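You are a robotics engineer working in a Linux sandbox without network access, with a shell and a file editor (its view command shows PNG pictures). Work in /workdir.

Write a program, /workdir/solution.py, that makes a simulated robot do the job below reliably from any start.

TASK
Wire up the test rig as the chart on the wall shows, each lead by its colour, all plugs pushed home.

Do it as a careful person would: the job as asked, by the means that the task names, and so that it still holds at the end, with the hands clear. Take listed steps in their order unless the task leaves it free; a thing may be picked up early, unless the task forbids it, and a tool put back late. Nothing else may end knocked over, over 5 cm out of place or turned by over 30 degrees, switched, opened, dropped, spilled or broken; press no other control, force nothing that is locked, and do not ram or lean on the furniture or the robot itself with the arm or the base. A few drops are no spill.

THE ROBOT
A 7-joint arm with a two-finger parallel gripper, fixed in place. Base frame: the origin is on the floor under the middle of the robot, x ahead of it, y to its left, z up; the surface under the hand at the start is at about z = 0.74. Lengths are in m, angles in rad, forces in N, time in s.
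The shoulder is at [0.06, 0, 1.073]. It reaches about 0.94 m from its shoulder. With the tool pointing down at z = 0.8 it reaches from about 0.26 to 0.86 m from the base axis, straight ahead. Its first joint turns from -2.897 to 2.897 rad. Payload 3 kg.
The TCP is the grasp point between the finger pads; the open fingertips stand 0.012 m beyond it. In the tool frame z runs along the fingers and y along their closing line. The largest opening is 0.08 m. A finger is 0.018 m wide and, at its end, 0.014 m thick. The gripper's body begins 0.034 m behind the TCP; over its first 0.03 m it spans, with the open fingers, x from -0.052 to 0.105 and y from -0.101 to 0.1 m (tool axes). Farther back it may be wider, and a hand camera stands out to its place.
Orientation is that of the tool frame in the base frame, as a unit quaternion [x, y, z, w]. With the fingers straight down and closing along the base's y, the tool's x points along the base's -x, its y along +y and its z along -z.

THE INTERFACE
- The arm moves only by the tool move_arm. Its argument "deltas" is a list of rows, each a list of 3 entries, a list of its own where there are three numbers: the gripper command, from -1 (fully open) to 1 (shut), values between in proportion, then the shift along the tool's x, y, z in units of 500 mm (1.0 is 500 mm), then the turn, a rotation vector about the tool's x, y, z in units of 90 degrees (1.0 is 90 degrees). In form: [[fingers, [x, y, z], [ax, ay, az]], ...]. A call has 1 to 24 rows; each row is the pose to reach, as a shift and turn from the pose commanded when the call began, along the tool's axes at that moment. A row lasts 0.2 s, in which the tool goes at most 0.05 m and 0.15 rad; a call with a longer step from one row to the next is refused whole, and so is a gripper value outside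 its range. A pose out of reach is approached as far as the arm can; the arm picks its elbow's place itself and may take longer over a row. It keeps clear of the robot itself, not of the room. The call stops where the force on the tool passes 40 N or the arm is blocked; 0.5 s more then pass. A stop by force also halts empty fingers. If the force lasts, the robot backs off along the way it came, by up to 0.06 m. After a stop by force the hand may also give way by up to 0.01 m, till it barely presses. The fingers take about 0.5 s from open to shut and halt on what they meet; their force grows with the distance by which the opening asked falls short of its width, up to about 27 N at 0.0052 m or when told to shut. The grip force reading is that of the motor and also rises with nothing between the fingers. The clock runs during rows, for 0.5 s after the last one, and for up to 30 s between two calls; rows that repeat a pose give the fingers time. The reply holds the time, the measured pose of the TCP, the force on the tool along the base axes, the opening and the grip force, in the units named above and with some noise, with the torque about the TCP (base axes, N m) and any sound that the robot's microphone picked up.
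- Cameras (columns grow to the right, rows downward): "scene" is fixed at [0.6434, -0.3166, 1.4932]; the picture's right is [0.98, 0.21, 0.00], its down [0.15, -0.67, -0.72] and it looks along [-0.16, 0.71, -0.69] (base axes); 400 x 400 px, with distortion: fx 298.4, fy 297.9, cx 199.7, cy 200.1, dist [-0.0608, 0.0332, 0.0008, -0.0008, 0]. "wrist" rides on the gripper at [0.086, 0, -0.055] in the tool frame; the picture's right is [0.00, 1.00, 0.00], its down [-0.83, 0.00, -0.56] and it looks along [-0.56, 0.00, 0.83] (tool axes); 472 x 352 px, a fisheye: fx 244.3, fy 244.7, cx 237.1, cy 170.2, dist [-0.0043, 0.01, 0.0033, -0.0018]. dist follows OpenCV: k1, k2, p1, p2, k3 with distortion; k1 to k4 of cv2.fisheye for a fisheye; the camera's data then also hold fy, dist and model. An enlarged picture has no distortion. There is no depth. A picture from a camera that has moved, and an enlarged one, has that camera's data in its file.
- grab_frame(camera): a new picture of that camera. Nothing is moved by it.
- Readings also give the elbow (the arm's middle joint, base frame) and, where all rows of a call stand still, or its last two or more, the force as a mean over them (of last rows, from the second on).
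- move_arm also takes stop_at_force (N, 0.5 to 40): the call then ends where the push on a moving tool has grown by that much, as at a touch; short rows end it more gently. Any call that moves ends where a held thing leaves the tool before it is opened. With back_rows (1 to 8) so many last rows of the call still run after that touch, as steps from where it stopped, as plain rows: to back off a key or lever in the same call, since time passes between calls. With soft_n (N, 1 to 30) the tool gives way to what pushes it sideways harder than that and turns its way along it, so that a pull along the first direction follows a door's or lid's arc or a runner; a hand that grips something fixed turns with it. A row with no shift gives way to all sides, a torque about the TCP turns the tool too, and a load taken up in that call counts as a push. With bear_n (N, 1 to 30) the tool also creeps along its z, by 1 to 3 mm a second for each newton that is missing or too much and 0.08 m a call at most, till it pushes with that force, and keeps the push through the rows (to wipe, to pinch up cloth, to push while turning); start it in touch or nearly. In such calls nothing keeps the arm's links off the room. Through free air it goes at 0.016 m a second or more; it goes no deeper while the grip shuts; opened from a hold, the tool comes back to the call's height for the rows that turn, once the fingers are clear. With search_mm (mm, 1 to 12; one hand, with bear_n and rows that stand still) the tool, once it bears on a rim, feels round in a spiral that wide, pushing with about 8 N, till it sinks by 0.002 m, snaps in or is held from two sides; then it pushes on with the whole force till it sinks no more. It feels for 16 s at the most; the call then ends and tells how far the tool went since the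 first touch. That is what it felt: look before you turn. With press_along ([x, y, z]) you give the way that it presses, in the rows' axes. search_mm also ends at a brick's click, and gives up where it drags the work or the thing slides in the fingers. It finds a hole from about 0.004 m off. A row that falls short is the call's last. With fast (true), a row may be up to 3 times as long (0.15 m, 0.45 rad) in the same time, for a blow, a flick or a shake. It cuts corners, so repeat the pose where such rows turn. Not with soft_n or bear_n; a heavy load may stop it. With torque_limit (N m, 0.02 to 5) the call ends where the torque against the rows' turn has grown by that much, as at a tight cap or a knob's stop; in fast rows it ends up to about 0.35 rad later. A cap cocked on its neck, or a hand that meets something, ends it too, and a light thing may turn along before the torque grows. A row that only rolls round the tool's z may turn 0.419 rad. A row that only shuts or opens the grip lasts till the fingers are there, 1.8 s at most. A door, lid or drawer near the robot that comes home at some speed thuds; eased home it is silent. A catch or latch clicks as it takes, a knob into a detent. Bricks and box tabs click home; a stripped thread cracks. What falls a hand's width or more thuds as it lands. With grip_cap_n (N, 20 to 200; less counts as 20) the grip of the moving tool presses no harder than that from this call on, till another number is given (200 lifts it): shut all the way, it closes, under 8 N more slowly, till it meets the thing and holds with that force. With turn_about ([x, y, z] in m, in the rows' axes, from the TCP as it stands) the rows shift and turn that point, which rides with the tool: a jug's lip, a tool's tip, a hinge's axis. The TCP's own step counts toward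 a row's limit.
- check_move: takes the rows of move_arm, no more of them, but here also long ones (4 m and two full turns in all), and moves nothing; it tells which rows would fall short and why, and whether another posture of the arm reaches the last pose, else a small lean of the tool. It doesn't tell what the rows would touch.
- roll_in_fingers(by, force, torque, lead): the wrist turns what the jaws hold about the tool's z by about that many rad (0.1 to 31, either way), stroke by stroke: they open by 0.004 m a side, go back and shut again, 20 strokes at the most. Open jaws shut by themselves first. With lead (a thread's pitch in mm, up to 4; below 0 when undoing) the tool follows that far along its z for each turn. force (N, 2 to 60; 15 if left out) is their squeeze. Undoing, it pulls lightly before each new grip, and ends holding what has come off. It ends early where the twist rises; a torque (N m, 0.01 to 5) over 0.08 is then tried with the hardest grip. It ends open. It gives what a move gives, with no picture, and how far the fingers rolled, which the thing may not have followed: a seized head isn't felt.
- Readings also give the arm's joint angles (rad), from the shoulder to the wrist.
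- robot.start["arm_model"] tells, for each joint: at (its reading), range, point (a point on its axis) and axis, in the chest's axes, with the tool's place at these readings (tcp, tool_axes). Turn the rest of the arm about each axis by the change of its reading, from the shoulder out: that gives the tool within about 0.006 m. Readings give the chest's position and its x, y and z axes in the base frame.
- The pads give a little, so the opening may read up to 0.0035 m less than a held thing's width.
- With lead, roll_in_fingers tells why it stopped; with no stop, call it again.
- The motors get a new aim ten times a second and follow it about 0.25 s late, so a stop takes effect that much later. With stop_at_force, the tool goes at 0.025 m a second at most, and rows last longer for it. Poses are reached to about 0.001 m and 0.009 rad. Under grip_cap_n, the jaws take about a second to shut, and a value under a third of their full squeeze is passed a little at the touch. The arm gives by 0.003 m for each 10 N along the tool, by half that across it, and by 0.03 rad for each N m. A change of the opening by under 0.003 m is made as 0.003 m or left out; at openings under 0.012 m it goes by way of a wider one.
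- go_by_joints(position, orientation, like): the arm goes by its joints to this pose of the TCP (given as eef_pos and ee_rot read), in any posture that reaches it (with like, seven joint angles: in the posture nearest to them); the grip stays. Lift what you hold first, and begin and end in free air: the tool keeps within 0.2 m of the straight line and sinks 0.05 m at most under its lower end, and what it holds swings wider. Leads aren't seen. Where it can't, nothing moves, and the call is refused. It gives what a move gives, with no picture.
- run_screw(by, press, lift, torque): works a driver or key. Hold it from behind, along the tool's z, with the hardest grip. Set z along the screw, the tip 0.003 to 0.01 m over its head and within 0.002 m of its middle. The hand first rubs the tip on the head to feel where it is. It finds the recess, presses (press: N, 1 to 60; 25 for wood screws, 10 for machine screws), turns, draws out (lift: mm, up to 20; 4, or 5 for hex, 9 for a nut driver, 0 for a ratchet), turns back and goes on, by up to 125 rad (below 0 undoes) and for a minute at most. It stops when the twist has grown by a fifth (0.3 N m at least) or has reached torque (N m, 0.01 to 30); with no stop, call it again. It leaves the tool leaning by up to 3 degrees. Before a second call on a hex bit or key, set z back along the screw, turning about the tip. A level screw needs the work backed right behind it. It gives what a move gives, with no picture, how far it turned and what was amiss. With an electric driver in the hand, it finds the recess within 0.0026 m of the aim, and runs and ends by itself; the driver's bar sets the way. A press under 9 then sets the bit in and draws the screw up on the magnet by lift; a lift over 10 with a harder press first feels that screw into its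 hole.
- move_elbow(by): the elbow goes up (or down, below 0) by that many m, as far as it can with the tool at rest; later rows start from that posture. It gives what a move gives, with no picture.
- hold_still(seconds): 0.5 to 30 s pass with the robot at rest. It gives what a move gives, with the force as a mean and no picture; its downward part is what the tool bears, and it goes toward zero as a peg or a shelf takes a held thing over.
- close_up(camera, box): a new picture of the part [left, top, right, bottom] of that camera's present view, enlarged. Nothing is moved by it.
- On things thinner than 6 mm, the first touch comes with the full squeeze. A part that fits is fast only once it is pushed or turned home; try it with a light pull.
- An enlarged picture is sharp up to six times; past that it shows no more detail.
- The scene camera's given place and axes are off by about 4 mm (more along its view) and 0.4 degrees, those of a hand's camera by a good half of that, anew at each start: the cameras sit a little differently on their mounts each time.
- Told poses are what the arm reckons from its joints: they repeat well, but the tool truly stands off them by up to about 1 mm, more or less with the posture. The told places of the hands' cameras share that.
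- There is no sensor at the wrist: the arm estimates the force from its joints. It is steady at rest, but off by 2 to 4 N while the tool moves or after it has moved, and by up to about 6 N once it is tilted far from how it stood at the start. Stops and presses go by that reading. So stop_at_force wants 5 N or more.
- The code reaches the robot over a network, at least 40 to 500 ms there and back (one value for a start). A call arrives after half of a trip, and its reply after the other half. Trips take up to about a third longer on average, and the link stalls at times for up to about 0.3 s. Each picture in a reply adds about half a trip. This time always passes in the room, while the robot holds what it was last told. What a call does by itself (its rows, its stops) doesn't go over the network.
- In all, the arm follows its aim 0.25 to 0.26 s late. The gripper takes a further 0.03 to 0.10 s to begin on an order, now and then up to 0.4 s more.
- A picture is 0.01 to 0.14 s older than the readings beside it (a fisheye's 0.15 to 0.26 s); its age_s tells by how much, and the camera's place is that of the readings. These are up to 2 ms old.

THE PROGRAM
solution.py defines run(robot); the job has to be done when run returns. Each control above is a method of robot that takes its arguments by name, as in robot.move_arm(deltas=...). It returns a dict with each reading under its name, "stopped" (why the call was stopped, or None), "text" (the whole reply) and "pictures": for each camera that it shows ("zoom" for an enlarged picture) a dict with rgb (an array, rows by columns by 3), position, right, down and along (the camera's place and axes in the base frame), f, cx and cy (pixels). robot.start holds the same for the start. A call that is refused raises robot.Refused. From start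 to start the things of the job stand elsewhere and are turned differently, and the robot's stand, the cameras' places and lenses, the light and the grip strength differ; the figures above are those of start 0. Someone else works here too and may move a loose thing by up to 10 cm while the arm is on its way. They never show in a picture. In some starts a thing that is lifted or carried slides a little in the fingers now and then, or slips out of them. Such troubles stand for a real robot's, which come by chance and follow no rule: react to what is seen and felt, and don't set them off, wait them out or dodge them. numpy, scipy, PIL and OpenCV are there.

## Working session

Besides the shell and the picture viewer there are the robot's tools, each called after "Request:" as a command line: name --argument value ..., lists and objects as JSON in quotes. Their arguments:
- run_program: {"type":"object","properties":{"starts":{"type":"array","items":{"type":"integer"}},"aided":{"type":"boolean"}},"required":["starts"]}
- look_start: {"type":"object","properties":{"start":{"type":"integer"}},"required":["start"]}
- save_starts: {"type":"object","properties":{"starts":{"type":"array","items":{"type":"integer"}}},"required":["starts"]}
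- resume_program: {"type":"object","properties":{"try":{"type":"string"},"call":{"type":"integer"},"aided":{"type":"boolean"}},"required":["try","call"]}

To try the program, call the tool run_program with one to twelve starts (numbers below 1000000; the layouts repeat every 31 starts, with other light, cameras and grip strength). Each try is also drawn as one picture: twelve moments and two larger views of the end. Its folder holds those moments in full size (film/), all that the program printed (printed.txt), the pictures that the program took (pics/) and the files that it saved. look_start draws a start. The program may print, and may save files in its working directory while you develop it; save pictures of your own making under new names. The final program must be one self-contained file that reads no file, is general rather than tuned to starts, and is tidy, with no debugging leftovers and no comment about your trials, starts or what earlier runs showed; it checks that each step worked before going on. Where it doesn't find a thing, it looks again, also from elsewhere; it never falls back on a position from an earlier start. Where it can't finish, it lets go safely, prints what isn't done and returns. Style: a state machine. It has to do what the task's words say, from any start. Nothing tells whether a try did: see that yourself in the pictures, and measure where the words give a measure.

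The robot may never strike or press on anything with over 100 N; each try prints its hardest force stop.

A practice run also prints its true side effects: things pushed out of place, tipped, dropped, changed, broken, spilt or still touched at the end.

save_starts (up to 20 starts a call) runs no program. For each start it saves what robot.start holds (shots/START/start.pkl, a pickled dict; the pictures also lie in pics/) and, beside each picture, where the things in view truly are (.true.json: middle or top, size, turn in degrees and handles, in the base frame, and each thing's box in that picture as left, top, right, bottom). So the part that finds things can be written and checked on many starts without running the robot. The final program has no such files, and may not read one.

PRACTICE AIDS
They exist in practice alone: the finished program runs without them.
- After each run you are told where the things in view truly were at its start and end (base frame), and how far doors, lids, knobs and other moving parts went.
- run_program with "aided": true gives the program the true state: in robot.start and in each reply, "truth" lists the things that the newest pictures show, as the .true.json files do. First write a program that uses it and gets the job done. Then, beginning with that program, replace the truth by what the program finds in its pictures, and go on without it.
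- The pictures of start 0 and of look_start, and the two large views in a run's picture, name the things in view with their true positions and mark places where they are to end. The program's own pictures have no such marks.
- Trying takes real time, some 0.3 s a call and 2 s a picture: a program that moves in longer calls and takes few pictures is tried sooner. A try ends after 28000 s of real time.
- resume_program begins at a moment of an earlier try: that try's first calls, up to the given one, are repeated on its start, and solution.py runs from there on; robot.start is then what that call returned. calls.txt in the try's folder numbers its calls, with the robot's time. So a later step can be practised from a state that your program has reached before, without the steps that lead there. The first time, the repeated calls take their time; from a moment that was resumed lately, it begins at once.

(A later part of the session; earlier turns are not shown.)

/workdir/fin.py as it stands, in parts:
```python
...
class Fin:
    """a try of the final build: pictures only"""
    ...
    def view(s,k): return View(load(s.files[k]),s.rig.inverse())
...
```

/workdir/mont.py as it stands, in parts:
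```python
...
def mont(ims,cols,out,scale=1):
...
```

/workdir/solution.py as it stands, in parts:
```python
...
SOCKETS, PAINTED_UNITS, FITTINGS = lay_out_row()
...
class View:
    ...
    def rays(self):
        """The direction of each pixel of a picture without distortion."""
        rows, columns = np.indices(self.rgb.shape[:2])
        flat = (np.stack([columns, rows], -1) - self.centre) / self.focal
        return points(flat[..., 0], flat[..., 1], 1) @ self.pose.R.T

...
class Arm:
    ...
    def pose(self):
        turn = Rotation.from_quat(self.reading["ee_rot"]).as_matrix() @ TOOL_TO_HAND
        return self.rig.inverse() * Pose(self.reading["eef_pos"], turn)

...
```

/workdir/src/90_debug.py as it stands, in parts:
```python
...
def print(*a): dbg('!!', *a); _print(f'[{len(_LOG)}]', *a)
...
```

View /workdir/v/a.png

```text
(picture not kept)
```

Request:
run_program --starts '[313,314,315,316,317,318,319,320,321,322]'

```text
start 313: the program ran to its end; ended at 668 s after 515 calls; force stops 0; side effects: none; picture: runs/037_start313/film.png
truly, at the start (base frame, m): green lead middle [0.294, 0.45, 0.743]; green plug middle [0.384, 0.527, 0.745], turned -61.0 degrees; green plug middle [0.393, 0.46, 0.745], turned -60.0 degrees; purple lead middle [0.234, 0.427, 0.744]; purple plug middle [0.308, 0.505, 0.745], turned -57.0 degrees; purple plug middle [0.337, 0.461, 0.746], turned -59.0 degrees; orange lead middle [0.33, 0.306, 0.742]; orange plug middle [0.357, 0.409, 0.745], turned -29.0 degrees; orange plug middle [0.403, 0.384, 0.745], turned -29.0 degrees; red lead middle [0.422, 0.317, 0.742]; red plug middle [0.456, 0.416, 0.745], turned -31.0 degrees; red plug middle [0.501, 0.39, 0.745], turned -33.0 degrees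; yellow lead middle [0.378, 0.173, 0.742]; yellow plug middle [0.437, 0.261, 0.745], turned -47.0 degrees; yellow plug middle [0.471, 0.224, 0.745], turned -47.0 degrees; blue lead middle [0.563, 0.091, 0.745]
truly, at the end (base frame, m): green lead middle [0.351, 0.445, 0.753]; green plug middle [0.373, 0.564, 0.763], turned -45.0 degrees; green plug middle [0.472, 0.465, 0.763], turned -45.0 degrees; purple lead middle [0.248, 0.543, 0.752]; purple plug middle [0.3, 0.638, 0.763], turned -45.0 degrees; purple plug middle [0.345, 0.592, 0.763], turned -45.0 degrees; orange lead middle [0.506, 0.29, 0.753]; orange plug middle [0.528, 0.408, 0.763], turned -45.0 degrees; orange plug middle [0.625, 0.312, 0.763], turned -45.0 degrees; red lead middle [0.39, 0.404, 0.751]; red plug middle [0.422, 0.514, 0.763], turned -45.0 degrees; red plug middle [0.5, 0.436, 0.763], turned -45.0 degrees; yellow lead middle [0.544, 0.25, 0.751]; yellow plug middle [0.576, 0.36, 0.763], turned -45.0 degrees; yellow plug middle [0.653, 0.283, 0.763], turned -45.0 degrees; blue lead middle [0.683, 0.117, 0.753]
All plugs are home.

start 314: the program ran to its end; ended at 747 s after 558 calls; force stops 0; side effects: none; picture: runs/037_start314/film.png
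truly, at the start (base frame, m): green lead middle [0.17, 0.736, 0.742]; green plug middle [0.267, 0.782, 0.745], turned -79.0 degrees; green plug middle [0.277, 0.731, 0.745], turned -79.0 degrees; purple lead middle [0.281, 0.52, 0.742]; purple plug middle [0.337, 0.611, 0.745], turned -46.0 degrees; purple plug middle [0.373, 0.574, 0.745], turned -46.0 degrees; orange lead middle [0.379, 0.417, 0.742]; orange plug middle [0.386, 0.523, 0.745], turned -18.0 degrees; orange plug middle [0.436, 0.507, 0.745], turned -18.0 degrees; red lead middle [0.426, 0.491, 0.747]; red plug middle [0.524, 0.52, 0.745], turned -82.0 degrees; red plug middle [0.531, 0.468, 0.745], turned -82.0 degrees; yellow lead middle [0.477, 0.319, 0.743]; yellow plug middle [0.546, 0.402, 0.745], turned -55.0 degrees; yellow plug middle [0.578, 0.356, 0.746], turned -55.0 degrees; blue lead middle [0.57, 0.327, 0.742]
truly, at the end (base frame, m): green lead middle [0.352, 0.585, 0.753]; green plug middle [0.373, 0.705, 0.763], turned -45.0 degrees; green plug middle [0.472, 0.606, 0.763], turned -45.0 degrees; purple lead middle [0.25, 0.682, 0.752]; purple plug middle [0.3, 0.779, 0.763], turned -45.0 degrees; purple plug middle [0.345, 0.734, 0.763], turned -45.0 degrees; orange lead middle [0.507, 0.431, 0.753]; orange plug middle [0.528, 0.55, 0.763], turned -45.0 degrees; orange plug middle [0.624, 0.453, 0.763], turned -45.0 degrees; red lead middle [0.385, 0.551, 0.752]; red plug middle [0.422, 0.656, 0.763], turned -45.0 degrees; red plug middle [0.5, 0.578, 0.763], turned -45.0 degrees; yellow lead middle [0.543, 0.392, 0.751]; yellow plug middle [0.576, 0.501, 0.763], turned -45.0 degrees; yellow plug middle [0.653, 0.425, 0.763], turned -45.0 degrees; blue lead middle [0.693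, 0.242, 0.753]
red lead: the fingers can't get at the cord's middle
green lead: the fingers didn't get the cord alone
All plugs are home.

start 315: the program ran to its end; ended at 903 s after 528 calls; force stops 0; side effects: none; picture: runs/037_start315/film.png
truly, at the start (base frame, m): green lead middle [0.25, 0.588, 0.742]; green plug middle [0.329, 0.661, 0.745], turned -62.0 degrees; green plug middle [0.354, 0.615, 0.745], turned -62.0 degrees; purple lead middle [0.385, 0.447, 0.742]; purple plug middle [0.429, 0.546, 0.745], turned -38.0 degrees; purple plug middle [0.47, 0.513, 0.745], turned -38.0 degrees; orange lead middle [0.507, 0.335, 0.743]; orange plug middle [0.574, 0.41, 0.745], turned -47.0 degrees; orange plug middle [0.609, 0.372, 0.745], turned -47.0 degrees; red lead middle [0.42, 0.311, 0.742]; red plug middle [0.479, 0.4, 0.745], turned -48.0 degrees; red plug middle [0.514, 0.361, 0.745], turned -48.0 degrees; yellow lead middle [0.512, 0.148, 0.742]; yellow plug middle [0.565, 0.241, 0.745], turned -44.0 degrees; yellow plug middle [0.603, 0.204, 0.745], turned -44.0 degrees; blue lead middle [0.693, 0.073, 0.742]
truly, at the end (base frame, m): green lead middle [0.423, 0.444, 0.753]; green plug middle [0.444, 0.564, 0.763], turned -45.0 degrees; green plug middle [0.543, 0.465, 0.763], turned -45.0 degrees; purple lead middle [0.319, 0.543, 0.752]; purple plug middle [0.37, 0.638, 0.763], turned -45.0 degrees; purple plug middle [0.415, 0.592, 0.763], turned -45.0 degrees; orange lead middle [0.571, 0.298, 0.751]; orange plug middle [0.599, 0.408, 0.763], turned -45.0 degrees; orange plug middle [0.695, 0.312, 0.763], turned -45.0 degrees; red lead middle [0.461, 0.404, 0.751]; red plug middle [0.493, 0.514,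 0.763], turned -45.0 degrees; red plug middle [0.571, 0.436, 0.763], turned -45.0 degrees; yellow lead middle [0.613, 0.251, 0.752]; yellow plug middle [0.647, 0.36, 0.763], turned -45.0 degrees; yellow plug middle [0.723, 0.283, 0.763], turned -45.0 degrees; blue lead middle [0.764, 0.1, 0.752]
All plugs are home.

start 316: the program ran to its end; ended at 560 s after 467 calls; force stops 0; side effects: none; picture: runs/037_start316/film.png
truly, at the start (base frame, m): green lead middle [0.287, 0.5, 0.742]; green plug middle [0.287, 0.607, 0.745], turned -14.0 degrees; green plug middle [0.338, 0.595, 0.745], turned -14.0 degrees; purple lead middle [0.356, 0.388, 0.742]; purple plug middle [0.343, 0.494, 0.745], turned -9.0 degrees; purple plug middle [0.394, 0.488, 0.745], turned -8.0 degrees; orange lead middle [0.36, 0.342, 0.745]; orange plug middle [0.435, 0.412, 0.746], turned -60.0 degrees; orange plug middle [0.452, 0.391, 0.746], turned -50.0 degrees; red lead middle [0.421, 0.304, 0.742]; red plug middle [0.497, 0.378, 0.745], turned -59.0 degrees; red plug middle [0.524, 0.334, 0.745], turned -60.0 degrees; yellow lead middle [0.538, 0.298, 0.746]; yellow plug middle [0.586, 0.391, 0.745], turned -40.0 degrees; yellow plug middle [0.625, 0.358, 0.745], turned -40.0 degrees; blue lead middle [0.502, 0.145, 0.742]
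truly, at the end (base frame, m): green lead middle [0.388, 0.48, 0.752]; green plug middle [0.409, 0.599, 0.763], turned -45.0 degrees; green plug middle [0.507, 0.5, 0.763], turned -45.0 degrees; purple lead middle [0.284, 0.578, 0.751]; purple plug middle [0.335, 0.673, 0.763], turned -45.0 degrees; purple plug middle [0.38, 0.628, 0.763], turned -45.0 degrees; orange lead middle [0.541, 0.325, 0.753]; orange plug middle [0.563, 0.443, 0.763], turned -45.0 degrees; orange plug middle [0.66, 0.347, 0.763], turned -45.0 degrees; red lead middle [0.424, 0.44, 0.752]; red plug middle [0.457, 0.549, 0.763], turned -45.0 degrees; red plug middle [0.535, 0.472, 0.763], turned -45.0 degrees; yellow lead middle [0.578, 0.286, 0.754]; yellow plug middle [0.612, 0.395, 0.763], turned -45.0 degrees; yellow plug middle [0.688, 0.319, 0.763], turned -45.0 degrees; blue lead middle [0.729, 0.135, 0.753]
All plugs are home.

start 317: the program ran to its end; ended at 644 s after 457 calls; force stops 0; side effects: none; picture: runs/037_start317/film.png
truly, at the start (base frame, m): green lead middle [0.199, 0.393, 0.742]; green plug middle [0.27, 0.473, 0.745], turned -56.0 degrees; green plug middle [0.3, 0.43, 0.745], turned -56.0 degrees; purple lead middle [0.389, 0.418, 0.748]; purple plug middle [0.403, 0.523, 0.745], turned -22.0 degrees; purple plug middle [0.451, 0.504, 0.745], turned -22.0 degrees; orange lead middle [0.353, 0.376, 0.742]; orange plug middle [0.44, 0.437, 0.745], turned -69.0 degrees; orange plug middle [0.458, 0.388, 0.745], turned -69.0 degrees; red lead middle [0.482, 0.351, 0.742]; red plug middle [0.544, 0.437, 0.745], turned -49.0 degrees; red plug middle [0.578, 0.398, 0.745], turned -49.0 degrees; yellow lead middle [0.511, 0.156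, 0.742]; yellow plug middle [0.556, 0.253, 0.745], turned -39.0 degrees; yellow plug middle [0.596, 0.22, 0.745], turned -39.0 degrees; blue lead middle [0.607, 0.178, 0.742]
truly, at the end (base frame, m): green lead middle [0.388, 0.48, 0.752]; green plug middle [0.409, 0.599, 0.763], turned -45.0 degrees; green plug middle [0.507, 0.5, 0.763], turned -45.0 degrees; purple lead middle [0.285, 0.578, 0.755]; purple plug middle [0.335, 0.673, 0.763], turned -45.0 degrees; purple plug middle [0.38, 0.628, 0.763], turned -45.0 degrees; orange lead middle [0.542, 0.325, 0.753]; orange plug middle [0.564, 0.443, 0.763], turned -45.0 degrees; orange plug middle [0.66, 0.347, 0.763], turned -45.0 degrees; red lead middle [0.424, 0.44, 0.752]; red plug middle [0.457, 0.55, 0.763], turned -45.0 degrees; red plug middle [0.535, 0.471, 0.763], turned -45.0 degrees; yellow lead middle [0.578, 0.286, 0.751]; yellow plug middle [0.612, 0.395, 0.763], turned -45.0 degrees; yellow plug middle [0.688, 0.319, 0.763], turned -45.0 degrees; blue lead middle [0.734, 0.131, 0.751]
yellow lead: the plug didn't come up in good order
All plugs are home.

start 318: the program ran to its end; ended at 590 s after 481 calls; force stops 0; side effects: none; picture: runs/037_start318/film.png
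truly, at the start (base frame, m): green lead middle [0.111, 0.646, 0.742]; green plug middle [0.19, 0.719, 0.745], turned -62.0 degrees; green plug middle [0.215, 0.673, 0.745], turned -62.0 degrees; purple lead middle [0.293, 0.538, 0.742]; purple plug middle [0.344, 0.633, 0.745], turned -42.0 degrees; purple plug middle [0.382, 0.598, 0.745], turned -42.0 degrees; orange lead middle [0.395, 0.429, 0.744]; orange plug middle [0.408, 0.534, 0.745], turned -21.0 degrees; orange plug middle [0.456, 0.516, 0.745], turned -21.0 degrees; red lead middle [0.272, 0.393, 0.742]; red plug middle [0.35, 0.466, 0.745], turned -60.0 degrees; red plug middle [0.375, 0.421, 0.745], turned -60.0 degrees; yellow lead middle [0.527, 0.244, 0.746]; yellow plug middle [0.485, 0.339, 0.746], turned 1.0 degrees; yellow plug middle [0.57, 0.353, 0.746], turned -12.0 degrees; blue lead middle [0.549, 0.247, 0.742]
truly, at the end (base frame, m): green lead middle [0.317, 0.55, 0.752]; green plug middle [0.338, 0.67, 0.763], turned -45.0 degrees; green plug middle [0.437, 0.571, 0.763], turned -45.0 degrees; purple lead middle [0.213, 0.649, 0.752]; purple plug middle [0.264, 0.744, 0.763], turned -45.0 degrees; purple plug middle [0.31, 0.698, 0.763], turned -45.0 degrees; orange lead middle [0.47, 0.396, 0.754]; orange plug middle [0.493, 0.514, 0.763], turned -45.0 degrees; orange plug middle [0.589, 0.418, 0.763], turned -45.0 degrees; red lead middle [0.354, 0.511, 0.752]; red plug middle [0.387, 0.62, 0.763], turned -45.0 degrees; red plug middle [0.465, 0.542, 0.763], turned -45.0 degrees; yellow lead middle [0.508, 0.357, 0.751]; yellow plug middle [0.541, 0.466, 0.763], turned -45.0 degrees; yellow plug middle [0.617, 0.389, 0.763], turned -45.0 degrees; blue lead middle [0.658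, 0.206, 0.752]
All plugs are home.

start 319: the program ran to its end; ended at 675 s after 498 calls; force stops 0; side effects: none; picture: runs/037_start319/film.png
truly, at the start (base frame, m): green lead middle [0.133, 0.623, 0.742]; green plug middle [0.195, 0.711, 0.745], turned -49.0 degrees; green plug middle [0.229, 0.671, 0.745], turned -49.0 degrees; purple lead middle [0.21, 0.48, 0.742]; purple plug middle [0.273, 0.567, 0.745], turned -51.0 degrees; purple plug middle [0.306, 0.527, 0.745], turned -51.0 degrees; orange lead middle [0.289, 0.469, 0.742]; orange plug middle [0.372, 0.54, 0.745], turned -74.0 degrees; orange plug middle [0.387, 0.49, 0.745], turned -74.0 degrees; red lead middle [0.413, 0.352, 0.742]; red plug middle [0.427, 0.458, 0.745], turned -21.0 degrees; red plug middle [0.475, 0.439, 0.745], turned -21.0 degrees; yellow lead middle [0.429, 0.256, 0.744]; yellow plug middle [0.461, 0.355, 0.745], turned -35.0 degrees; yellow plug middle [0.515, 0.328, 0.748], turned -39.0 degrees; blue lead middle [0.502, 0.303, 0.742]
truly, at the end (base frame, m): green lead middle [0.317, 0.551, 0.751]; green plug middle [0.338, 0.67, 0.763], turned -45.0 degrees; green plug middle [0.437, 0.571, 0.763], turned -45.0 degrees; purple lead middle [0.213, 0.649, 0.751]; purple plug middle [0.264, 0.744, 0.763], turned -45.0 degrees; purple plug middle [0.31, 0.698, 0.763], turned -45.0 degrees; orange lead middle [0.478, 0.39, 0.753]; orange plug middle [0.493, 0.514, 0.763], turned -45.0 degrees; orange plug middle [0.589, 0.418, 0.763], turned -45.0 degrees; red lead middle [0.355, 0.51, 0.752]; red plug middle [0.387, 0.62, 0.763], turned -45.0 degrees; red plug middle [0.464, 0.542, 0.763], turned -45.0 degrees; yellow lead middle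 [0.508, 0.356, 0.751]; yellow plug middle [0.541, 0.466, 0.763], turned -45.0 degrees; yellow plug middle [0.617, 0.389, 0.763], turned -45.0 degrees; blue lead middle [0.657, 0.208, 0.751]
All plugs are home.

start 320: the program ran to its end; ended at 557 s after 472 calls; force stops 0; side effects: none; picture: runs/037_start320/film.png
truly, at the start (base frame, m): green lead middle [0.242, 0.435, 0.742]; green plug middle [0.257, 0.541, 0.745], turned -22.0 degrees; green plug middle [0.305, 0.522, 0.745], turned -22.0 degrees; purple lead middle [0.403, 0.456, 0.743]; purple plug middle [0.4, 0.563, 0.745], turned -12.0 degrees; purple plug middle [0.45, 0.552, 0.745], turned -11.0 degrees; orange lead middle [0.388, 0.389, 0.744]; orange plug middle [0.42, 0.493, 0.746], turned -31.0 degrees; orange plug middle [0.469, 0.457, 0.745], turned -35.0 degrees; red lead middle [0.487, 0.417, 0.742]; red plug middle [0.534, 0.512, 0.745], turned -40.0 degrees; red plug middle [0.574, 0.478, 0.745], turned -40.0 degrees; yellow lead middle [0.598, 0.286, 0.742]; yellow plug middle [0.651, 0.368, 0.745], turned -32.0 degrees; yellow plug middle [0.695, 0.34, 0.745], turned -32.0 degrees; blue lead middle [0.599, 0.216, 0.742]
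truly, at the end (base frame, m): green lead middle [0.388, 0.55, 0.751]; green plug middle [0.408, 0.67, 0.763], turned -45.0 degrees; green plug middle [0.507, 0.571, 0.763], turned -45.0 degrees; purple lead middle [0.284, 0.648, 0.752]; purple plug middle [0.335, 0.744, 0.763], turned -45.0 degrees; purple plug middle [0.38, 0.698, 0.763], turned -45.0 degrees; orange lead middle [0.541, 0.396, 0.753]; orange plug middle [0.564, 0.514, 0.763], turned -45.0 degrees; orange plug middle [0.66, 0.418, 0.763], turned -45.0 degrees; red lead middle [0.425, 0.51, 0.752]; red plug middle [0.457, 0.62, 0.763], turned -45.0 degrees; red plug middle [0.535, 0.542, 0.763], turned -45.0 degrees; yellow lead middle [0.569, 0.37, 0.752]; yellow plug middle [0.612, 0.466, 0.763], turned -45.0 degrees; yellow plug middle [0.688, 0.389, 0.763], turned -45.0 degrees; blue lead middle [0.729, 0.207, 0.752]
All plugs are home.

start 321: the program ran to its end; ended at 794 s after 514 calls; force stops 0; side effects: none; picture: runs/037_start321/film.png
truly, at the start (base frame, m): green lead middle [0.181, 0.545, 0.742]; green plug middle [0.182, 0.653, 0.745], turned -15.0 degrees; green plug middle [0.232, 0.64, 0.745], turned -15.0 degrees; purple lead middle [0.348, 0.545, 0.744]; purple plug middle [0.419, 0.599, 0.745], turned -46.0 degrees; purple plug middle [0.457, 0.562, 0.745], turned -46.0 degrees; orange lead middle [0.332, 0.468, 0.742]; orange plug middle [0.385, 0.56, 0.745], turned -45.0 degrees; orange plug middle [0.422, 0.524, 0.745], turned -45.0 degrees; red lead middle [0.468, 0.413, 0.742]; red plug middle [0.494, 0.516, 0.745], turned -28.0 degrees; red plug middle [0.54, 0.491, 0.745], turned -28.0 degrees; yellow lead middle [0.565, 0.343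, 0.743]; yellow plug middle [0.563, 0.441, 0.745], turned -13.0 degrees; yellow plug middle [0.613, 0.429, 0.745], turned -13.0 degrees; blue lead middle [0.481, 0.244, 0.742]
truly, at the end (base frame, m): green lead middle [0.352, 0.586, 0.751]; green plug middle [0.373, 0.705, 0.763], turned -45.0 degrees; green plug middle [0.472, 0.607, 0.763], turned -45.0 degrees; purple lead middle [0.234, 0.719, 0.752]; purple plug middle [0.3, 0.779, 0.763], turned -45.0 degrees; purple plug middle [0.345, 0.734, 0.763], turned -45.0 degrees; orange lead middle [0.507, 0.431, 0.752]; orange plug middle [0.528, 0.549, 0.763], turned -45.0 degrees; orange plug middle [0.624, 0.453, 0.763], turned -45.0 degrees; red lead middle [0.389, 0.546, 0.752]; red plug middle [0.422, 0.656, 0.763], turned -45.0 degrees; red plug middle [0.5, 0.578, 0.763], turned -45.0 degrees; yellow lead middle [0.547, 0.396, 0.751]; yellow plug middle [0.576, 0.501, 0.763], turned -45.0 degrees; yellow plug middle [0.653, 0.425, 0.763], turned -45.0 degrees; blue lead middle [0.693, 0.242, 0.751]
blue lead: the plug didn't get to the socket in good order
All plugs are home.

start 322: the program ran to its end; ended at 620 s after 450 calls; force stops 0; side effects: none; picture: runs/037_start322/film.png
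truly, at the start (base frame, m): green lead middle [0.226, 0.615, 0.742]; green plug middle [0.213, 0.722, 0.745], turned -7.0 degrees; green plug middle [0.265, 0.715, 0.745], turned -7.0 degrees; purple lead middle [0.25, 0.486, 0.742]; purple plug middle [0.291, 0.585, 0.745], turned -37.0 degrees; purple plug middle [0.333, 0.554, 0.745], turned -37.0 degrees; orange lead middle [0.325, 0.428, 0.742]; orange plug middle [0.376, 0.521, 0.745], turned -43.0 degrees; orange plug middle [0.414, 0.485, 0.745], turned -43.0 degrees; red lead middle [0.432, 0.456, 0.742]; red plug middle [0.497, 0.544, 0.745], turned -59.0 degrees; red plug middle [0.523, 0.5, 0.745], turned -59.0 degrees; yellow lead middle [0.456, 0.307, 0.742]; yellow plug middle [0.502, 0.403, 0.745], turned -40.0 degrees; yellow plug middle [0.542, 0.37, 0.745], turned -40.0 degrees; blue lead middle [0.547, 0.349, 0.742]
truly, at the end (base frame, m): green lead middle [0.352, 0.586, 0.751]; green plug middle [0.373, 0.705, 0.763], turned -45.0 degrees; green plug middle [0.472, 0.607, 0.763], turned -45.0 degrees; purple lead middle [0.248, 0.684, 0.752]; purple plug middle [0.299, 0.779, 0.763], turned -45.0 degrees; purple plug middle [0.345, 0.734, 0.763], turned -45.0 degrees; orange lead middle [0.506, 0.431, 0.753]; orange plug middle [0.528, 0.549, 0.763], turned -45.0 degrees; orange plug middle [0.624, 0.453, 0.763], turned -45.0 degrees; red lead middle [0.397, 0.539, 0.752]; red plug middle [0.422, 0.656, 0.763], turned -45.0 degrees; red plug middle [0.5, 0.578, 0.763], turned -45.0 degrees; yellow lead middle [0.544, 0.391, 0.751]; yellow plug middle [0.576, 0.501, 0.763], turned -45.0 degrees; yellow plug middle [0.653, 0.425, 0.763], turned -45.0 degrees; blue lead middle [0.716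, 0.232, 0.753]
All plugs are home.
```

```bash
cd /workdir; cmp solution.py runs/037_start322/solution.py && echo same; cat > finends.py <<'E'
from fin import *
# the last close-up of each of the four small sockets (blue and white plugs), which the truth list leaves out
tiles=[]
for d in sorted(x for b in sys.argv[1:] for x in glob.glob(f'runs/{b}*')):
    f=Fin(d[5:]); last={}
    for k in range(len(f.files)-22,len(f.files)):
        v=f.view(k); r=v.rays()[v.rgb.shape[0]//2,v.rgb.shape[1]//2]; p=v.pose.p+r*(v.pose.p[2]-.023)/-r[2]
        last[int(np.argmin([abs(s.y-p[1]) for s in SOCKETS]))]=k
    ims=[]
    for i in range(10,14):
        im=cv2.imread(f.files[last[i]]); h,w=im.shape[:2]; ims.append(cv2.resize(im[h//5:-h//12,w//5:-w//5][::-1,::-1],(90,105),interpolation=cv2.INTER_AREA))
    row=np.hstack(ims); row=np.clip(row*(100/row.mean()),0,255).astype(np.uint8); cv2.putText(row,d[14:],(2,100),0,.5,(255,255,255),2); tiles.append(np.pad(row,((0,4),(0,8),(0,0))))
mont(tiles,4,'v/a.png')
E
```

```text
same
```

Request:
run_program --starts '[323,324,325,326,327,328,329,330,331]'

```text
start 323: the program ran to its end; ended at 596 s after 483 calls; force stops 0; side effects: none; picture: runs/038_start323/film.png
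truly, at the start (base frame, m): green lead middle [0.218, 0.61, 0.742]; green plug middle [0.277, 0.699, 0.745], turned -48.0 degrees; green plug middle [0.312, 0.661, 0.745], turned -48.0 degrees; purple lead middle [0.27, 0.457, 0.742]; purple plug middle [0.276, 0.561, 0.745], turned -11.0 degrees; purple plug middle [0.327, 0.551, 0.745], turned -11.0 degrees; orange lead middle [0.299, 0.376, 0.743]; orange plug middle [0.326, 0.48, 0.745], turned -29.0 degrees; orange plug middle [0.371, 0.454, 0.746], turned -29.0 degrees; red lead middle [0.361, 0.448, 0.742]; red plug middle [0.419, 0.538, 0.745], turned -47.0 degrees; red plug middle [0.454, 0.5, 0.745], turned -47.0 degrees; yellow lead middle [0.518, 0.316, 0.745]; yellow plug middle [0.542, 0.419, 0.745], turned -27.0 degrees; yellow plug middle [0.588, 0.395, 0.745], turned -27.0 degrees; blue lead middle [0.424, 0.283, 0.742]
truly, at the end (base frame, m): green lead middle [0.317, 0.55, 0.753]; green plug middle [0.338, 0.67, 0.763], turned -45.0 degrees; green plug middle [0.437, 0.571, 0.763], turned -45.0 degrees; purple lead middle [0.206, 0.657, 0.752]; purple plug middle [0.264, 0.744, 0.763], turned -45.0 degrees; purple plug middle [0.309, 0.698, 0.763], turned -45.0 degrees; orange lead middle [0.471, 0.396, 0.752]; orange plug middle [0.493, 0.514, 0.763], turned -45.0 degrees; orange plug middle [0.589, 0.418, 0.763], turned -45.0 degrees; red lead middle [0.354, 0.51, 0.751]; red plug middle [0.387, 0.62, 0.763], turned -45.0 degrees; red plug middle [0.464, 0.542, 0.763], turned -45.0 degrees; yellow lead middle [0.509, 0.356, 0.753]; yellow plug middle [0.541, 0.466, 0.763], turned -45.0 degrees; yellow plug middle [0.617, 0.389, 0.763], turned -45.0 degrees; blue lead middle [0.657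, 0.207, 0.753]
All plugs are home.

start 324: the program ran to its end; ended at 648 s after 467 calls; force stops 0; side effects: none; picture: runs/038_start324/film.png
truly, at the start (base frame, m): green lead middle [0.625, 0.086, 0.742]; green plug middle [0.715, 0.142, 0.745], turned -69.0 degrees; green plug middle [0.733, 0.093, 0.745], turned -69.0 degrees; purple lead middle [0.553, 0.007, 0.743]; purple plug middle [0.646, 0.059, 0.745], turned -75.0 degrees; purple plug middle [0.661, 0.007, 0.746], turned -77.0 degrees; orange lead middle [0.642, -0.035, 0.744]; orange plug middle [0.748, -0.036, 0.745], turned -104.0 degrees; orange plug middle [0.737, -0.086, 0.745], turned -105.0 degrees; red lead middle [0.577, -0.089, 0.742]; red plug middle [0.683, -0.088, 0.745], turned -103.0 degrees; red plug middle [0.671, -0.139, 0.745], turned -103.0 degrees; yellow lead middle [0.57, -0.233, 0.742]; yellow plug middle [0.676, -0.239, 0.745], turned -108.0 degrees; yellow plug middle [0.66, -0.289, 0.745], turned -108.0 degrees; blue lead middle [0.488, -0.303, 0.742]
truly, at the end (base frame, m): green lead middle [0.664, 0.018, 0.751]; green plug middle [0.763, 0.085, 0.763], turned -90.0 degrees; green plug middle [0.763, -0.055, 0.763], turned -90.0 degrees; purple lead middle [0.659, 0.159, 0.751]; purple plug middle [0.763, 0.189, 0.763], turned -90.0 degrees; purple plug middle [0.763, 0.125, 0.763], turned -90.0 degrees; orange lead middle [0.663, -0.203, 0.752]; orange plug middle [0.762, -0.135, 0.763], turned -90.0 degrees; orange plug middle [0.762, -0.271, 0.763], turned -90.0 degrees; red lead middle [0.661, -0.039, 0.752]; red plug middle [0.762, 0.015, 0.763], turned -90.0 degrees; red plug middle [0.762, -0.095, 0.763], turned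 -90.0 degrees; yellow lead middle [0.661, -0.256, 0.751]; yellow plug middle [0.762, -0.203, 0.763], turned -90.0 degrees; yellow plug middle [0.762, -0.311, 0.763], turned -90.0 degrees; blue lead middle [0.661, -0.47, 0.752]
All plugs are home.

start 325: the program ran to its end; ended at 713 s after 521 calls; force stops 0; side effects: none; picture: runs/038_start325/film.png
truly, at the start (base frame, m): green lead middle [0.055, 0.528, 0.742]; green plug middle [0.123, 0.612, 0.745], turned -53.0 degrees; green plug middle [0.154, 0.57, 0.745], turned -53.0 degrees; purple lead middle [0.206, 0.538, 0.742]; purple plug middle [0.268, 0.625, 0.745], turned -50.0 degrees; purple plug middle [0.302, 0.585, 0.745], turned -50.0 degrees; orange lead middle [0.265, 0.438, 0.744]; orange plug middle [0.309, 0.535, 0.745], turned -38.0 degrees; orange plug middle [0.348, 0.505, 0.746], turned -37.0 degrees; red lead middle [0.281, 0.419, 0.744]; red plug middle [0.376, 0.467, 0.745], turned -77.0 degrees; red plug middle [0.387, 0.416, 0.745], turned -75.0 degrees; yellow lead middle [0.444, 0.381, 0.743]; yellow plug middle [0.457, 0.49, 0.745], turned -38.0 degrees; yellow plug middle [0.498, 0.458, 0.745], turned -38.0 degrees; blue lead middle [0.437, 0.272, 0.742]
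truly, at the end (base frame, m): green lead middle [0.282, 0.586, 0.752]; green plug middle [0.302, 0.705, 0.763], turned -45.0 degrees; green plug middle [0.401, 0.606, 0.763], turned -45.0 degrees; purple lead middle [0.178, 0.684, 0.752]; purple plug middle [0.229, 0.779, 0.763], turned -45.0 degrees; purple plug middle [0.274, 0.734, 0.763], turned -45.0 degrees; orange lead middle [0.436, 0.431, 0.752]; orange plug middle [0.457, 0.55, 0.763], turned -45.0 degrees; orange plug middle [0.553, 0.453, 0.763], turned -45.0 degrees; red lead middle [0.319, 0.545, 0.752]; red plug middle [0.351, 0.656, 0.763], turned -45.0 degrees; red plug middle [0.429, 0.578, 0.763], turned -45.0 degrees; yellow lead middle [0.494, 0.38, 0.75]; yellow plug middle [0.506, 0.501, 0.763], turned -45.0 degrees; yellow plug middle [0.582, 0.425, 0.763], turned -45.0 degrees; blue lead middle [0.623, 0.241, 0.753]
All plugs are home.

start 326: the program ran to its end; ended at 695 s after 487 calls; force stops 0; side effects: none; picture: runs/038_start326/film.png
truly, at the start (base frame, m): green lead middle [0.326, 0.579, 0.742]; green plug middle [0.408, 0.648, 0.745], turned -64.0 degrees; green plug middle [0.431, 0.602, 0.745], turned -64.0 degrees; purple lead middle [0.336, 0.417, 0.742]; purple plug middle [0.378, 0.516, 0.745], turned -37.0 degrees; purple plug middle [0.419, 0.484, 0.745], turned -37.0 degrees; orange lead middle [0.521, 0.359, 0.742]; orange plug middle [0.545, 0.452, 0.745], turned -12.0 degrees; orange plug middle [0.596, 0.442, 0.745], turned -12.0 degrees; red lead middle [0.531, 0.281, 0.742]; red plug middle [0.576, 0.377, 0.745], turned -39.0 degrees; red plug middle [0.617, 0.345, 0.745], turned -39.0 degrees; yellow lead middle [0.623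, 0.277, 0.742]; yellow plug middle [0.651, 0.382, 0.745], turned -34.0 degrees; yellow plug middle [0.693, 0.352, 0.745], turned -35.0 degrees; blue lead middle [0.632, 0.108, 0.742]
truly, at the end (base frame, m): green lead middle [0.458, 0.48, 0.751]; green plug middle [0.479, 0.599, 0.763], turned -45.0 degrees; green plug middle [0.578, 0.5, 0.763], turned -45.0 degrees; purple lead middle [0.356, 0.576, 0.752]; purple plug middle [0.406, 0.673, 0.763], turned -45.0 degrees; purple plug middle [0.451, 0.628, 0.763], turned -45.0 degrees; orange lead middle [0.604, 0.338, 0.753]; orange plug middle [0.634, 0.443, 0.763], turned -45.0 degrees; orange plug middle [0.731, 0.347, 0.763], turned -45.0 degrees; red lead middle [0.496, 0.439, 0.753]; red plug middle [0.528, 0.549, 0.763], turned -45.0 degrees; red plug middle [0.606, 0.472, 0.763], turned -45.0 degrees; yellow lead middle [0.656, 0.28, 0.751]; yellow plug middle [0.682, 0.395, 0.763], turned -45.0 degrees; yellow plug middle [0.759, 0.319, 0.763], turned -46.0 degrees; blue lead middle [0.799, 0.136, 0.752]
All plugs are home.

start 327: the program ran to its end; ended at 732 s after 495 calls; force stops 0; side effects: none; picture: runs/038_start327/film.png
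truly, at the start (base frame, m): green lead middle [0.218, 0.504, 0.742]; green plug middle [0.247, 0.607, 0.745], turned -29.0 degrees; green plug middle [0.292, 0.582, 0.745], turned -30.0 degrees; purple lead middle [0.328, 0.403, 0.742]; purple plug middle [0.37, 0.502, 0.745], turned -37.0 degrees; purple plug middle [0.411, 0.471, 0.745], turned -37.0 degrees; orange lead middle [0.457, 0.385, 0.742]; orange plug middle [0.547, 0.441, 0.745], turned -72.0 degrees; orange plug middle [0.563, 0.393, 0.745], turned -70.0 degrees; red lead middle [0.422, 0.313, 0.744]; red plug middle [0.502, 0.391, 0.746], turned -55.0 degrees; red plug middle [0.523, 0.334, 0.745], turned -61.0 degrees; yellow lead middle [0.51, 0.282, 0.742]; yellow plug middle [0.6, 0.339, 0.745], turned -72.0 degrees; yellow plug middle [0.616, 0.29, 0.745], turned -72.0 degrees; blue lead middle [0.573, 0.073, 0.742]
truly, at the end (base frame, m): green lead middle [0.387, 0.48, 0.751]; green plug middle [0.408, 0.599, 0.763], turned -45.0 degrees; green plug middle [0.507, 0.5, 0.763], turned -45.0 degrees; purple lead middle [0.283, 0.578, 0.752]; purple plug middle [0.335, 0.673, 0.763], turned -45.0 degrees; purple plug middle [0.38, 0.628, 0.763], turned -45.0 degrees; orange lead middle [0.542, 0.325, 0.752]; orange plug middle [0.564, 0.443, 0.763], turned -45.0 degrees; orange plug middle [0.66, 0.347, 0.763], turned -45.0 degrees; red lead middle [0.425, 0.439, 0.752]; red plug middle [0.457, 0.55, 0.763], turned -45.0 degrees; red plug middle [0.535, 0.472, 0.763], turned -45.0 degrees; yellow lead middle [0.578, 0.286, 0.751]; yellow plug middle [0.612, 0.395, 0.763], turned -45.0 degrees; yellow plug middle [0.688, 0.319, 0.763], turned -45.0 degrees; blue lead middle [0.729,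 0.135, 0.753]
All plugs are home.

start 328: the program ran to its end; ended at 709 s after 463 calls; force stops 0; side effects: none; picture: runs/038_start328/film.png
truly, at the start (base frame, m): green lead middle [0.256, 0.565, 0.742]; green plug middle [0.322, 0.649, 0.745], turned -52.0 degrees; green plug middle [0.354, 0.608, 0.745], turned -52.0 degrees; purple lead middle [0.362, 0.361, 0.745]; purple plug middle [0.392, 0.464, 0.746], turned -30.0 degrees; purple plug middle [0.437, 0.437, 0.745], turned -31.0 degrees; orange lead middle [0.394, 0.446, 0.742]; orange plug middle [0.438, 0.543, 0.745], turned -39.0 degrees; orange plug middle [0.479, 0.51, 0.745], turned -39.0 degrees; red lead middle [0.427, 0.324, 0.742]; red plug middle [0.507, 0.394, 0.745], turned -63.0 degrees; red plug middle [0.531, 0.347, 0.745], turned -63.0 degrees; yellow lead middle [0.546, 0.25, 0.742]; yellow plug middle [0.621, 0.327, 0.745], turned -59.0 degrees; yellow plug middle [0.648, 0.282, 0.745], turned -59.0 degrees; blue lead middle [0.694, 0.132, 0.742]
truly, at the end (base frame, m): green lead middle [0.388, 0.48, 0.752]; green plug middle [0.409, 0.599, 0.763], turned -45.0 degrees; green plug middle [0.507, 0.5, 0.763], turned -45.0 degrees; purple lead middle [0.284, 0.578, 0.752]; purple plug middle [0.335, 0.673, 0.763], turned -45.0 degrees; purple plug middle [0.38, 0.628, 0.763], turned -45.0 degrees; orange lead middle [0.541, 0.326, 0.753]; orange plug middle [0.563, 0.443, 0.763], turned -45.0 degrees; orange plug middle [0.66, 0.347, 0.763], turned -45.0 degrees; red lead middle [0.424, 0.44, 0.752]; red plug middle [0.457, 0.549, 0.763], turned -45.0 degrees; red plug middle [0.535, 0.472, 0.763], turned -45.0 degrees; yellow lead middle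 [0.579, 0.285, 0.751]; yellow plug middle [0.612, 0.395, 0.763], turned -45.0 degrees; yellow plug middle [0.688, 0.319, 0.763], turned -45.0 degrees; blue lead middle [0.729, 0.136, 0.752]
All plugs are home.

start 329: the program ran to its end; ended at 737 s after 534 calls; force stops 0; side effects: none; picture: runs/038_start329/film.png
truly, at the start (base frame, m): green lead middle [0.278, 0.468, 0.743]; green plug middle [0.309, 0.57, 0.745], turned -36.0 degrees; green plug middle [0.362, 0.54, 0.746], turned -32.0 degrees; purple lead middle [0.286, 0.272, 0.742]; purple plug middle [0.31, 0.376, 0.745], turned -27.0 degrees; purple plug middle [0.356, 0.353, 0.745], turned -27.0 degrees; orange lead middle [0.315, 0.449, 0.743]; orange plug middle [0.401, 0.513, 0.745], turned -70.0 degrees; orange plug middle [0.42, 0.464, 0.745], turned -64.0 degrees; red lead middle [0.412, 0.226, 0.742]; red plug middle [0.421, 0.332, 0.745], turned -19.0 degrees; red plug middle [0.471, 0.315, 0.745], turned -19.0 degrees; yellow lead middle [0.481, 0.253, 0.742]; yellow plug middle [0.523, 0.355, 0.745], turned -58.0 degrees; yellow plug middle [0.551, 0.311, 0.745], turned -58.0 degrees; blue lead middle [0.648, 0.123, 0.743]
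truly, at the end (base frame, m): green lead middle [0.353, 0.444, 0.752]; green plug middle [0.373, 0.564, 0.763], turned -45.0 degrees; green plug middle [0.472, 0.465, 0.763], turned -45.0 degrees; purple lead middle [0.248, 0.543, 0.752]; purple plug middle [0.3, 0.638, 0.763], turned -45.0 degrees; purple plug middle [0.345, 0.592, 0.763], turned -45.0 degrees; orange lead middle [0.504, 0.292, 0.752]; orange plug middle [0.528, 0.408, 0.763], turned -45.0 degrees; orange plug middle [0.624, 0.312, 0.763], turned -45.0 degrees; red lead middle [0.39, 0.403, 0.752]; red plug middle [0.422, 0.514, 0.763], turned -45.0 degrees; red plug middle [0.5, 0.436, 0.763], turned -45.0 degrees; yellow lead middle [0.564, 0.238, 0.751]; yellow plug middle [0.576, 0.36, 0.763], turned -45.0 degrees; yellow plug middle [0.653, 0.283, 0.763], turned -45.0 degrees; blue lead middle [0.693, 0.101, 0.752]
All plugs are home.

start 330: the program ran to its end; ended at 539 s after 462 calls; force stops 0; side effects: none; picture: runs/038_start330/film.png
truly, at the start (base frame, m): green lead middle [0.274, 0.554, 0.742]; green plug middle [0.276, 0.661, 0.745], turned -16.0 degrees; green plug middle [0.327, 0.648, 0.745], turned -15.0 degrees; purple lead middle [0.257, 0.484, 0.744]; purple plug middle [0.348, 0.541, 0.746], turned -72.0 degrees; purple plug middle [0.366, 0.489, 0.745], turned -75.0 degrees; orange lead middle [0.452, 0.38, 0.742]; orange plug middle [0.511, 0.47, 0.745], turned -48.0 degrees; orange plug middle [0.546, 0.431, 0.745], turned -48.0 degrees; red lead middle [0.421, 0.255, 0.742]; red plug middle [0.48, 0.344, 0.745], turned -47.0 degrees; red plug middle [0.515, 0.306, 0.745], turned -47.0 degrees; yellow lead middle [0.616, 0.209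, 0.742]; yellow plug middle [0.669, 0.302, 0.745], turned -44.0 degrees; yellow plug middle [0.706, 0.266, 0.745], turned -44.0 degrees; blue lead middle [0.678, 0.14, 0.742]
truly, at the end (base frame, m): green lead middle [0.388, 0.479, 0.753]; green plug middle [0.409, 0.599, 0.763], turned -45.0 degrees; green plug middle [0.507, 0.5, 0.763], turned -45.0 degrees; purple lead middle [0.286, 0.576, 0.752]; purple plug middle [0.335, 0.673, 0.763], turned -45.0 degrees; purple plug middle [0.38, 0.628, 0.763], turned -45.0 degrees; orange lead middle [0.542, 0.325, 0.753]; orange plug middle [0.564, 0.443, 0.763], turned -45.0 degrees; orange plug middle [0.66, 0.347, 0.763], turned -45.0 degrees; red lead middle [0.425, 0.44, 0.751]; red plug middle [0.457, 0.549, 0.763], turned -45.0 degrees; red plug middle [0.535, 0.472, 0.763], turned -45.0 degrees; yellow lead middle [0.578, 0.286, 0.751]; yellow plug middle [0.612, 0.395, 0.763], turned -45.0 degrees; yellow plug middle [0.688, 0.319, 0.763], turned -45.0 degrees; blue lead middle [0.717, 0.153, 0.752]
All plugs are home.

start 331: the program ran to its end; ended at 779 s after 505 calls; force stops 0; side effects: none; picture: runs/038_start331/film.png
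truly, at the start (base frame, m): green lead middle [0.245, 0.341, 0.742]; green plug middle [0.287, 0.44, 0.745], turned -37.0 degrees; green plug middle [0.33, 0.408, 0.746], turned -38.0 degrees; purple lead middle [0.322, 0.392, 0.757]; purple plug middle [0.338, 0.483, 0.745], turned -14.0 degrees; purple plug middle [0.388, 0.47, 0.745], turned -14.0 degrees; orange lead middle [0.501, 0.328, 0.742]; orange plug middle [0.573, 0.407, 0.745], turned -57.0 degrees; orange plug middle [0.602, 0.364, 0.745], turned -57.0 degrees; red lead middle [0.398, 0.263, 0.743]; red plug middle [0.453, 0.354, 0.745], turned -45.0 degrees; red plug middle [0.49, 0.317, 0.746], turned -45.0 degrees; yellow lead middle [0.477, 0.219, 0.742]; yellow plug middle [0.54, 0.305, 0.745], turned -51.0 degrees; yellow plug middle [0.573, 0.265, 0.745], turned -51.0 degrees; blue lead middle [0.644, 0.088, 0.746]
truly, at the end (base frame, m): green lead middle [0.423, 0.445, 0.752]; green plug middle [0.444, 0.564, 0.763], turned -45.0 degrees; green plug middle [0.543, 0.465, 0.763], turned -45.0 degrees; purple lead middle [0.314, 0.562, 0.766]; purple plug middle [0.37, 0.638, 0.763], turned -45.0 degrees; purple plug middle [0.415, 0.592, 0.763], turned -45.0 degrees; orange lead middle [0.577, 0.29, 0.751]; orange plug middle [0.599, 0.408, 0.763], turned -45.0 degrees; orange plug middle [0.695, 0.312, 0.763], turned -45.0 degrees; red lead middle [0.461, 0.403, 0.752]; red plug middle [0.493, 0.514, 0.763], turned -45.0 degrees; red plug middle [0.571, 0.436, 0.763], turned -45.0 degrees; yellow lead middle [0.613, 0.251, 0.752]; yellow plug middle [0.647, 0.36, 0.763], turned -45.0 degrees; yellow plug middle [0.723, 0.283, 0.763], turned -45.0 degrees; blue lead middle [0.757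, 0.108, 0.753]
All plugs are home.
```

```bash
cd /workdir && rm -f v/a.png && python3 finends.py 036_start309 037 038; ls -la v/a.png; cmp solution.py runs/038_start331/solution.py && echo same; python3 -c "
from PIL import Image; print(Image.open('v/a.png').size)"
```

```text
-rw-r--r-- 1 agent agent 1083407 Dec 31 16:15 v/a.png
same
(1472, 545)
```

```bash
cd /workdir && cat finends.py; ls runs | tail -35; python3 -m py_compile solution.py && echo ok; grep -nE "open\(|pickle|truth|imwrite|\.save\(" solution.py
```

```text
from fin import *
# the last close-up of each of the four small sockets (blue and white plugs), which the truth list leaves out
tiles=[]
for d in sorted(x for b in sys.argv[1:] for x in glob.glob(f'runs/{b}*')):
    f=Fin(d[5:]); last={}
    for k in range(len(f.files)-22,len(f.files)):
        v=f.view(k); r=v.rays()[v.rgb.shape[0]//2,v.rgb.shape[1]//2]; p=v.pose.p+r*(v.pose.p[2]-.023)/-r[2]
        last[int(np.argmin([abs(s.y-p[1]) for s in SOCKETS]))]=k
    ims=[]
    for i in range(10,14):
        im=cv2.imread(f.files[last[i]]); h,w=im.shape[:2]; ims.append(cv2.resize(im[h//5:-h//12,w//5:-w//5][::-1,::-1],(90,105),interpolation=cv2.INTER_AREA))
    row=np.hstack(ims); row=np.clip(row*(100/row.mean()),0,255).astype(np.uint8); cv2.putText(row,d[14:],(2,100),0,.5,(255,255,255),2); tiles.append(np.pad(row,((0,4),(0,8),(0,0))))
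mont(tiles,4,'v/a.png')
034_start239
034_start30
034_start35
035_start208
036_start301
036_start302
036_start303
036_start304
036_start305
036_start306
036_start307
036_start308
036_start309
036_start310
036_start311
036_start312
037_start313
037_start314
037_start315
037_start316
037_start317
037_start318
037_start319
037_start320
037_start321
037_start322
038_start323
038_start324
038_start325
038_start326
038_start327
038_start328
038_start329
038_start330
038_start331
ok
```

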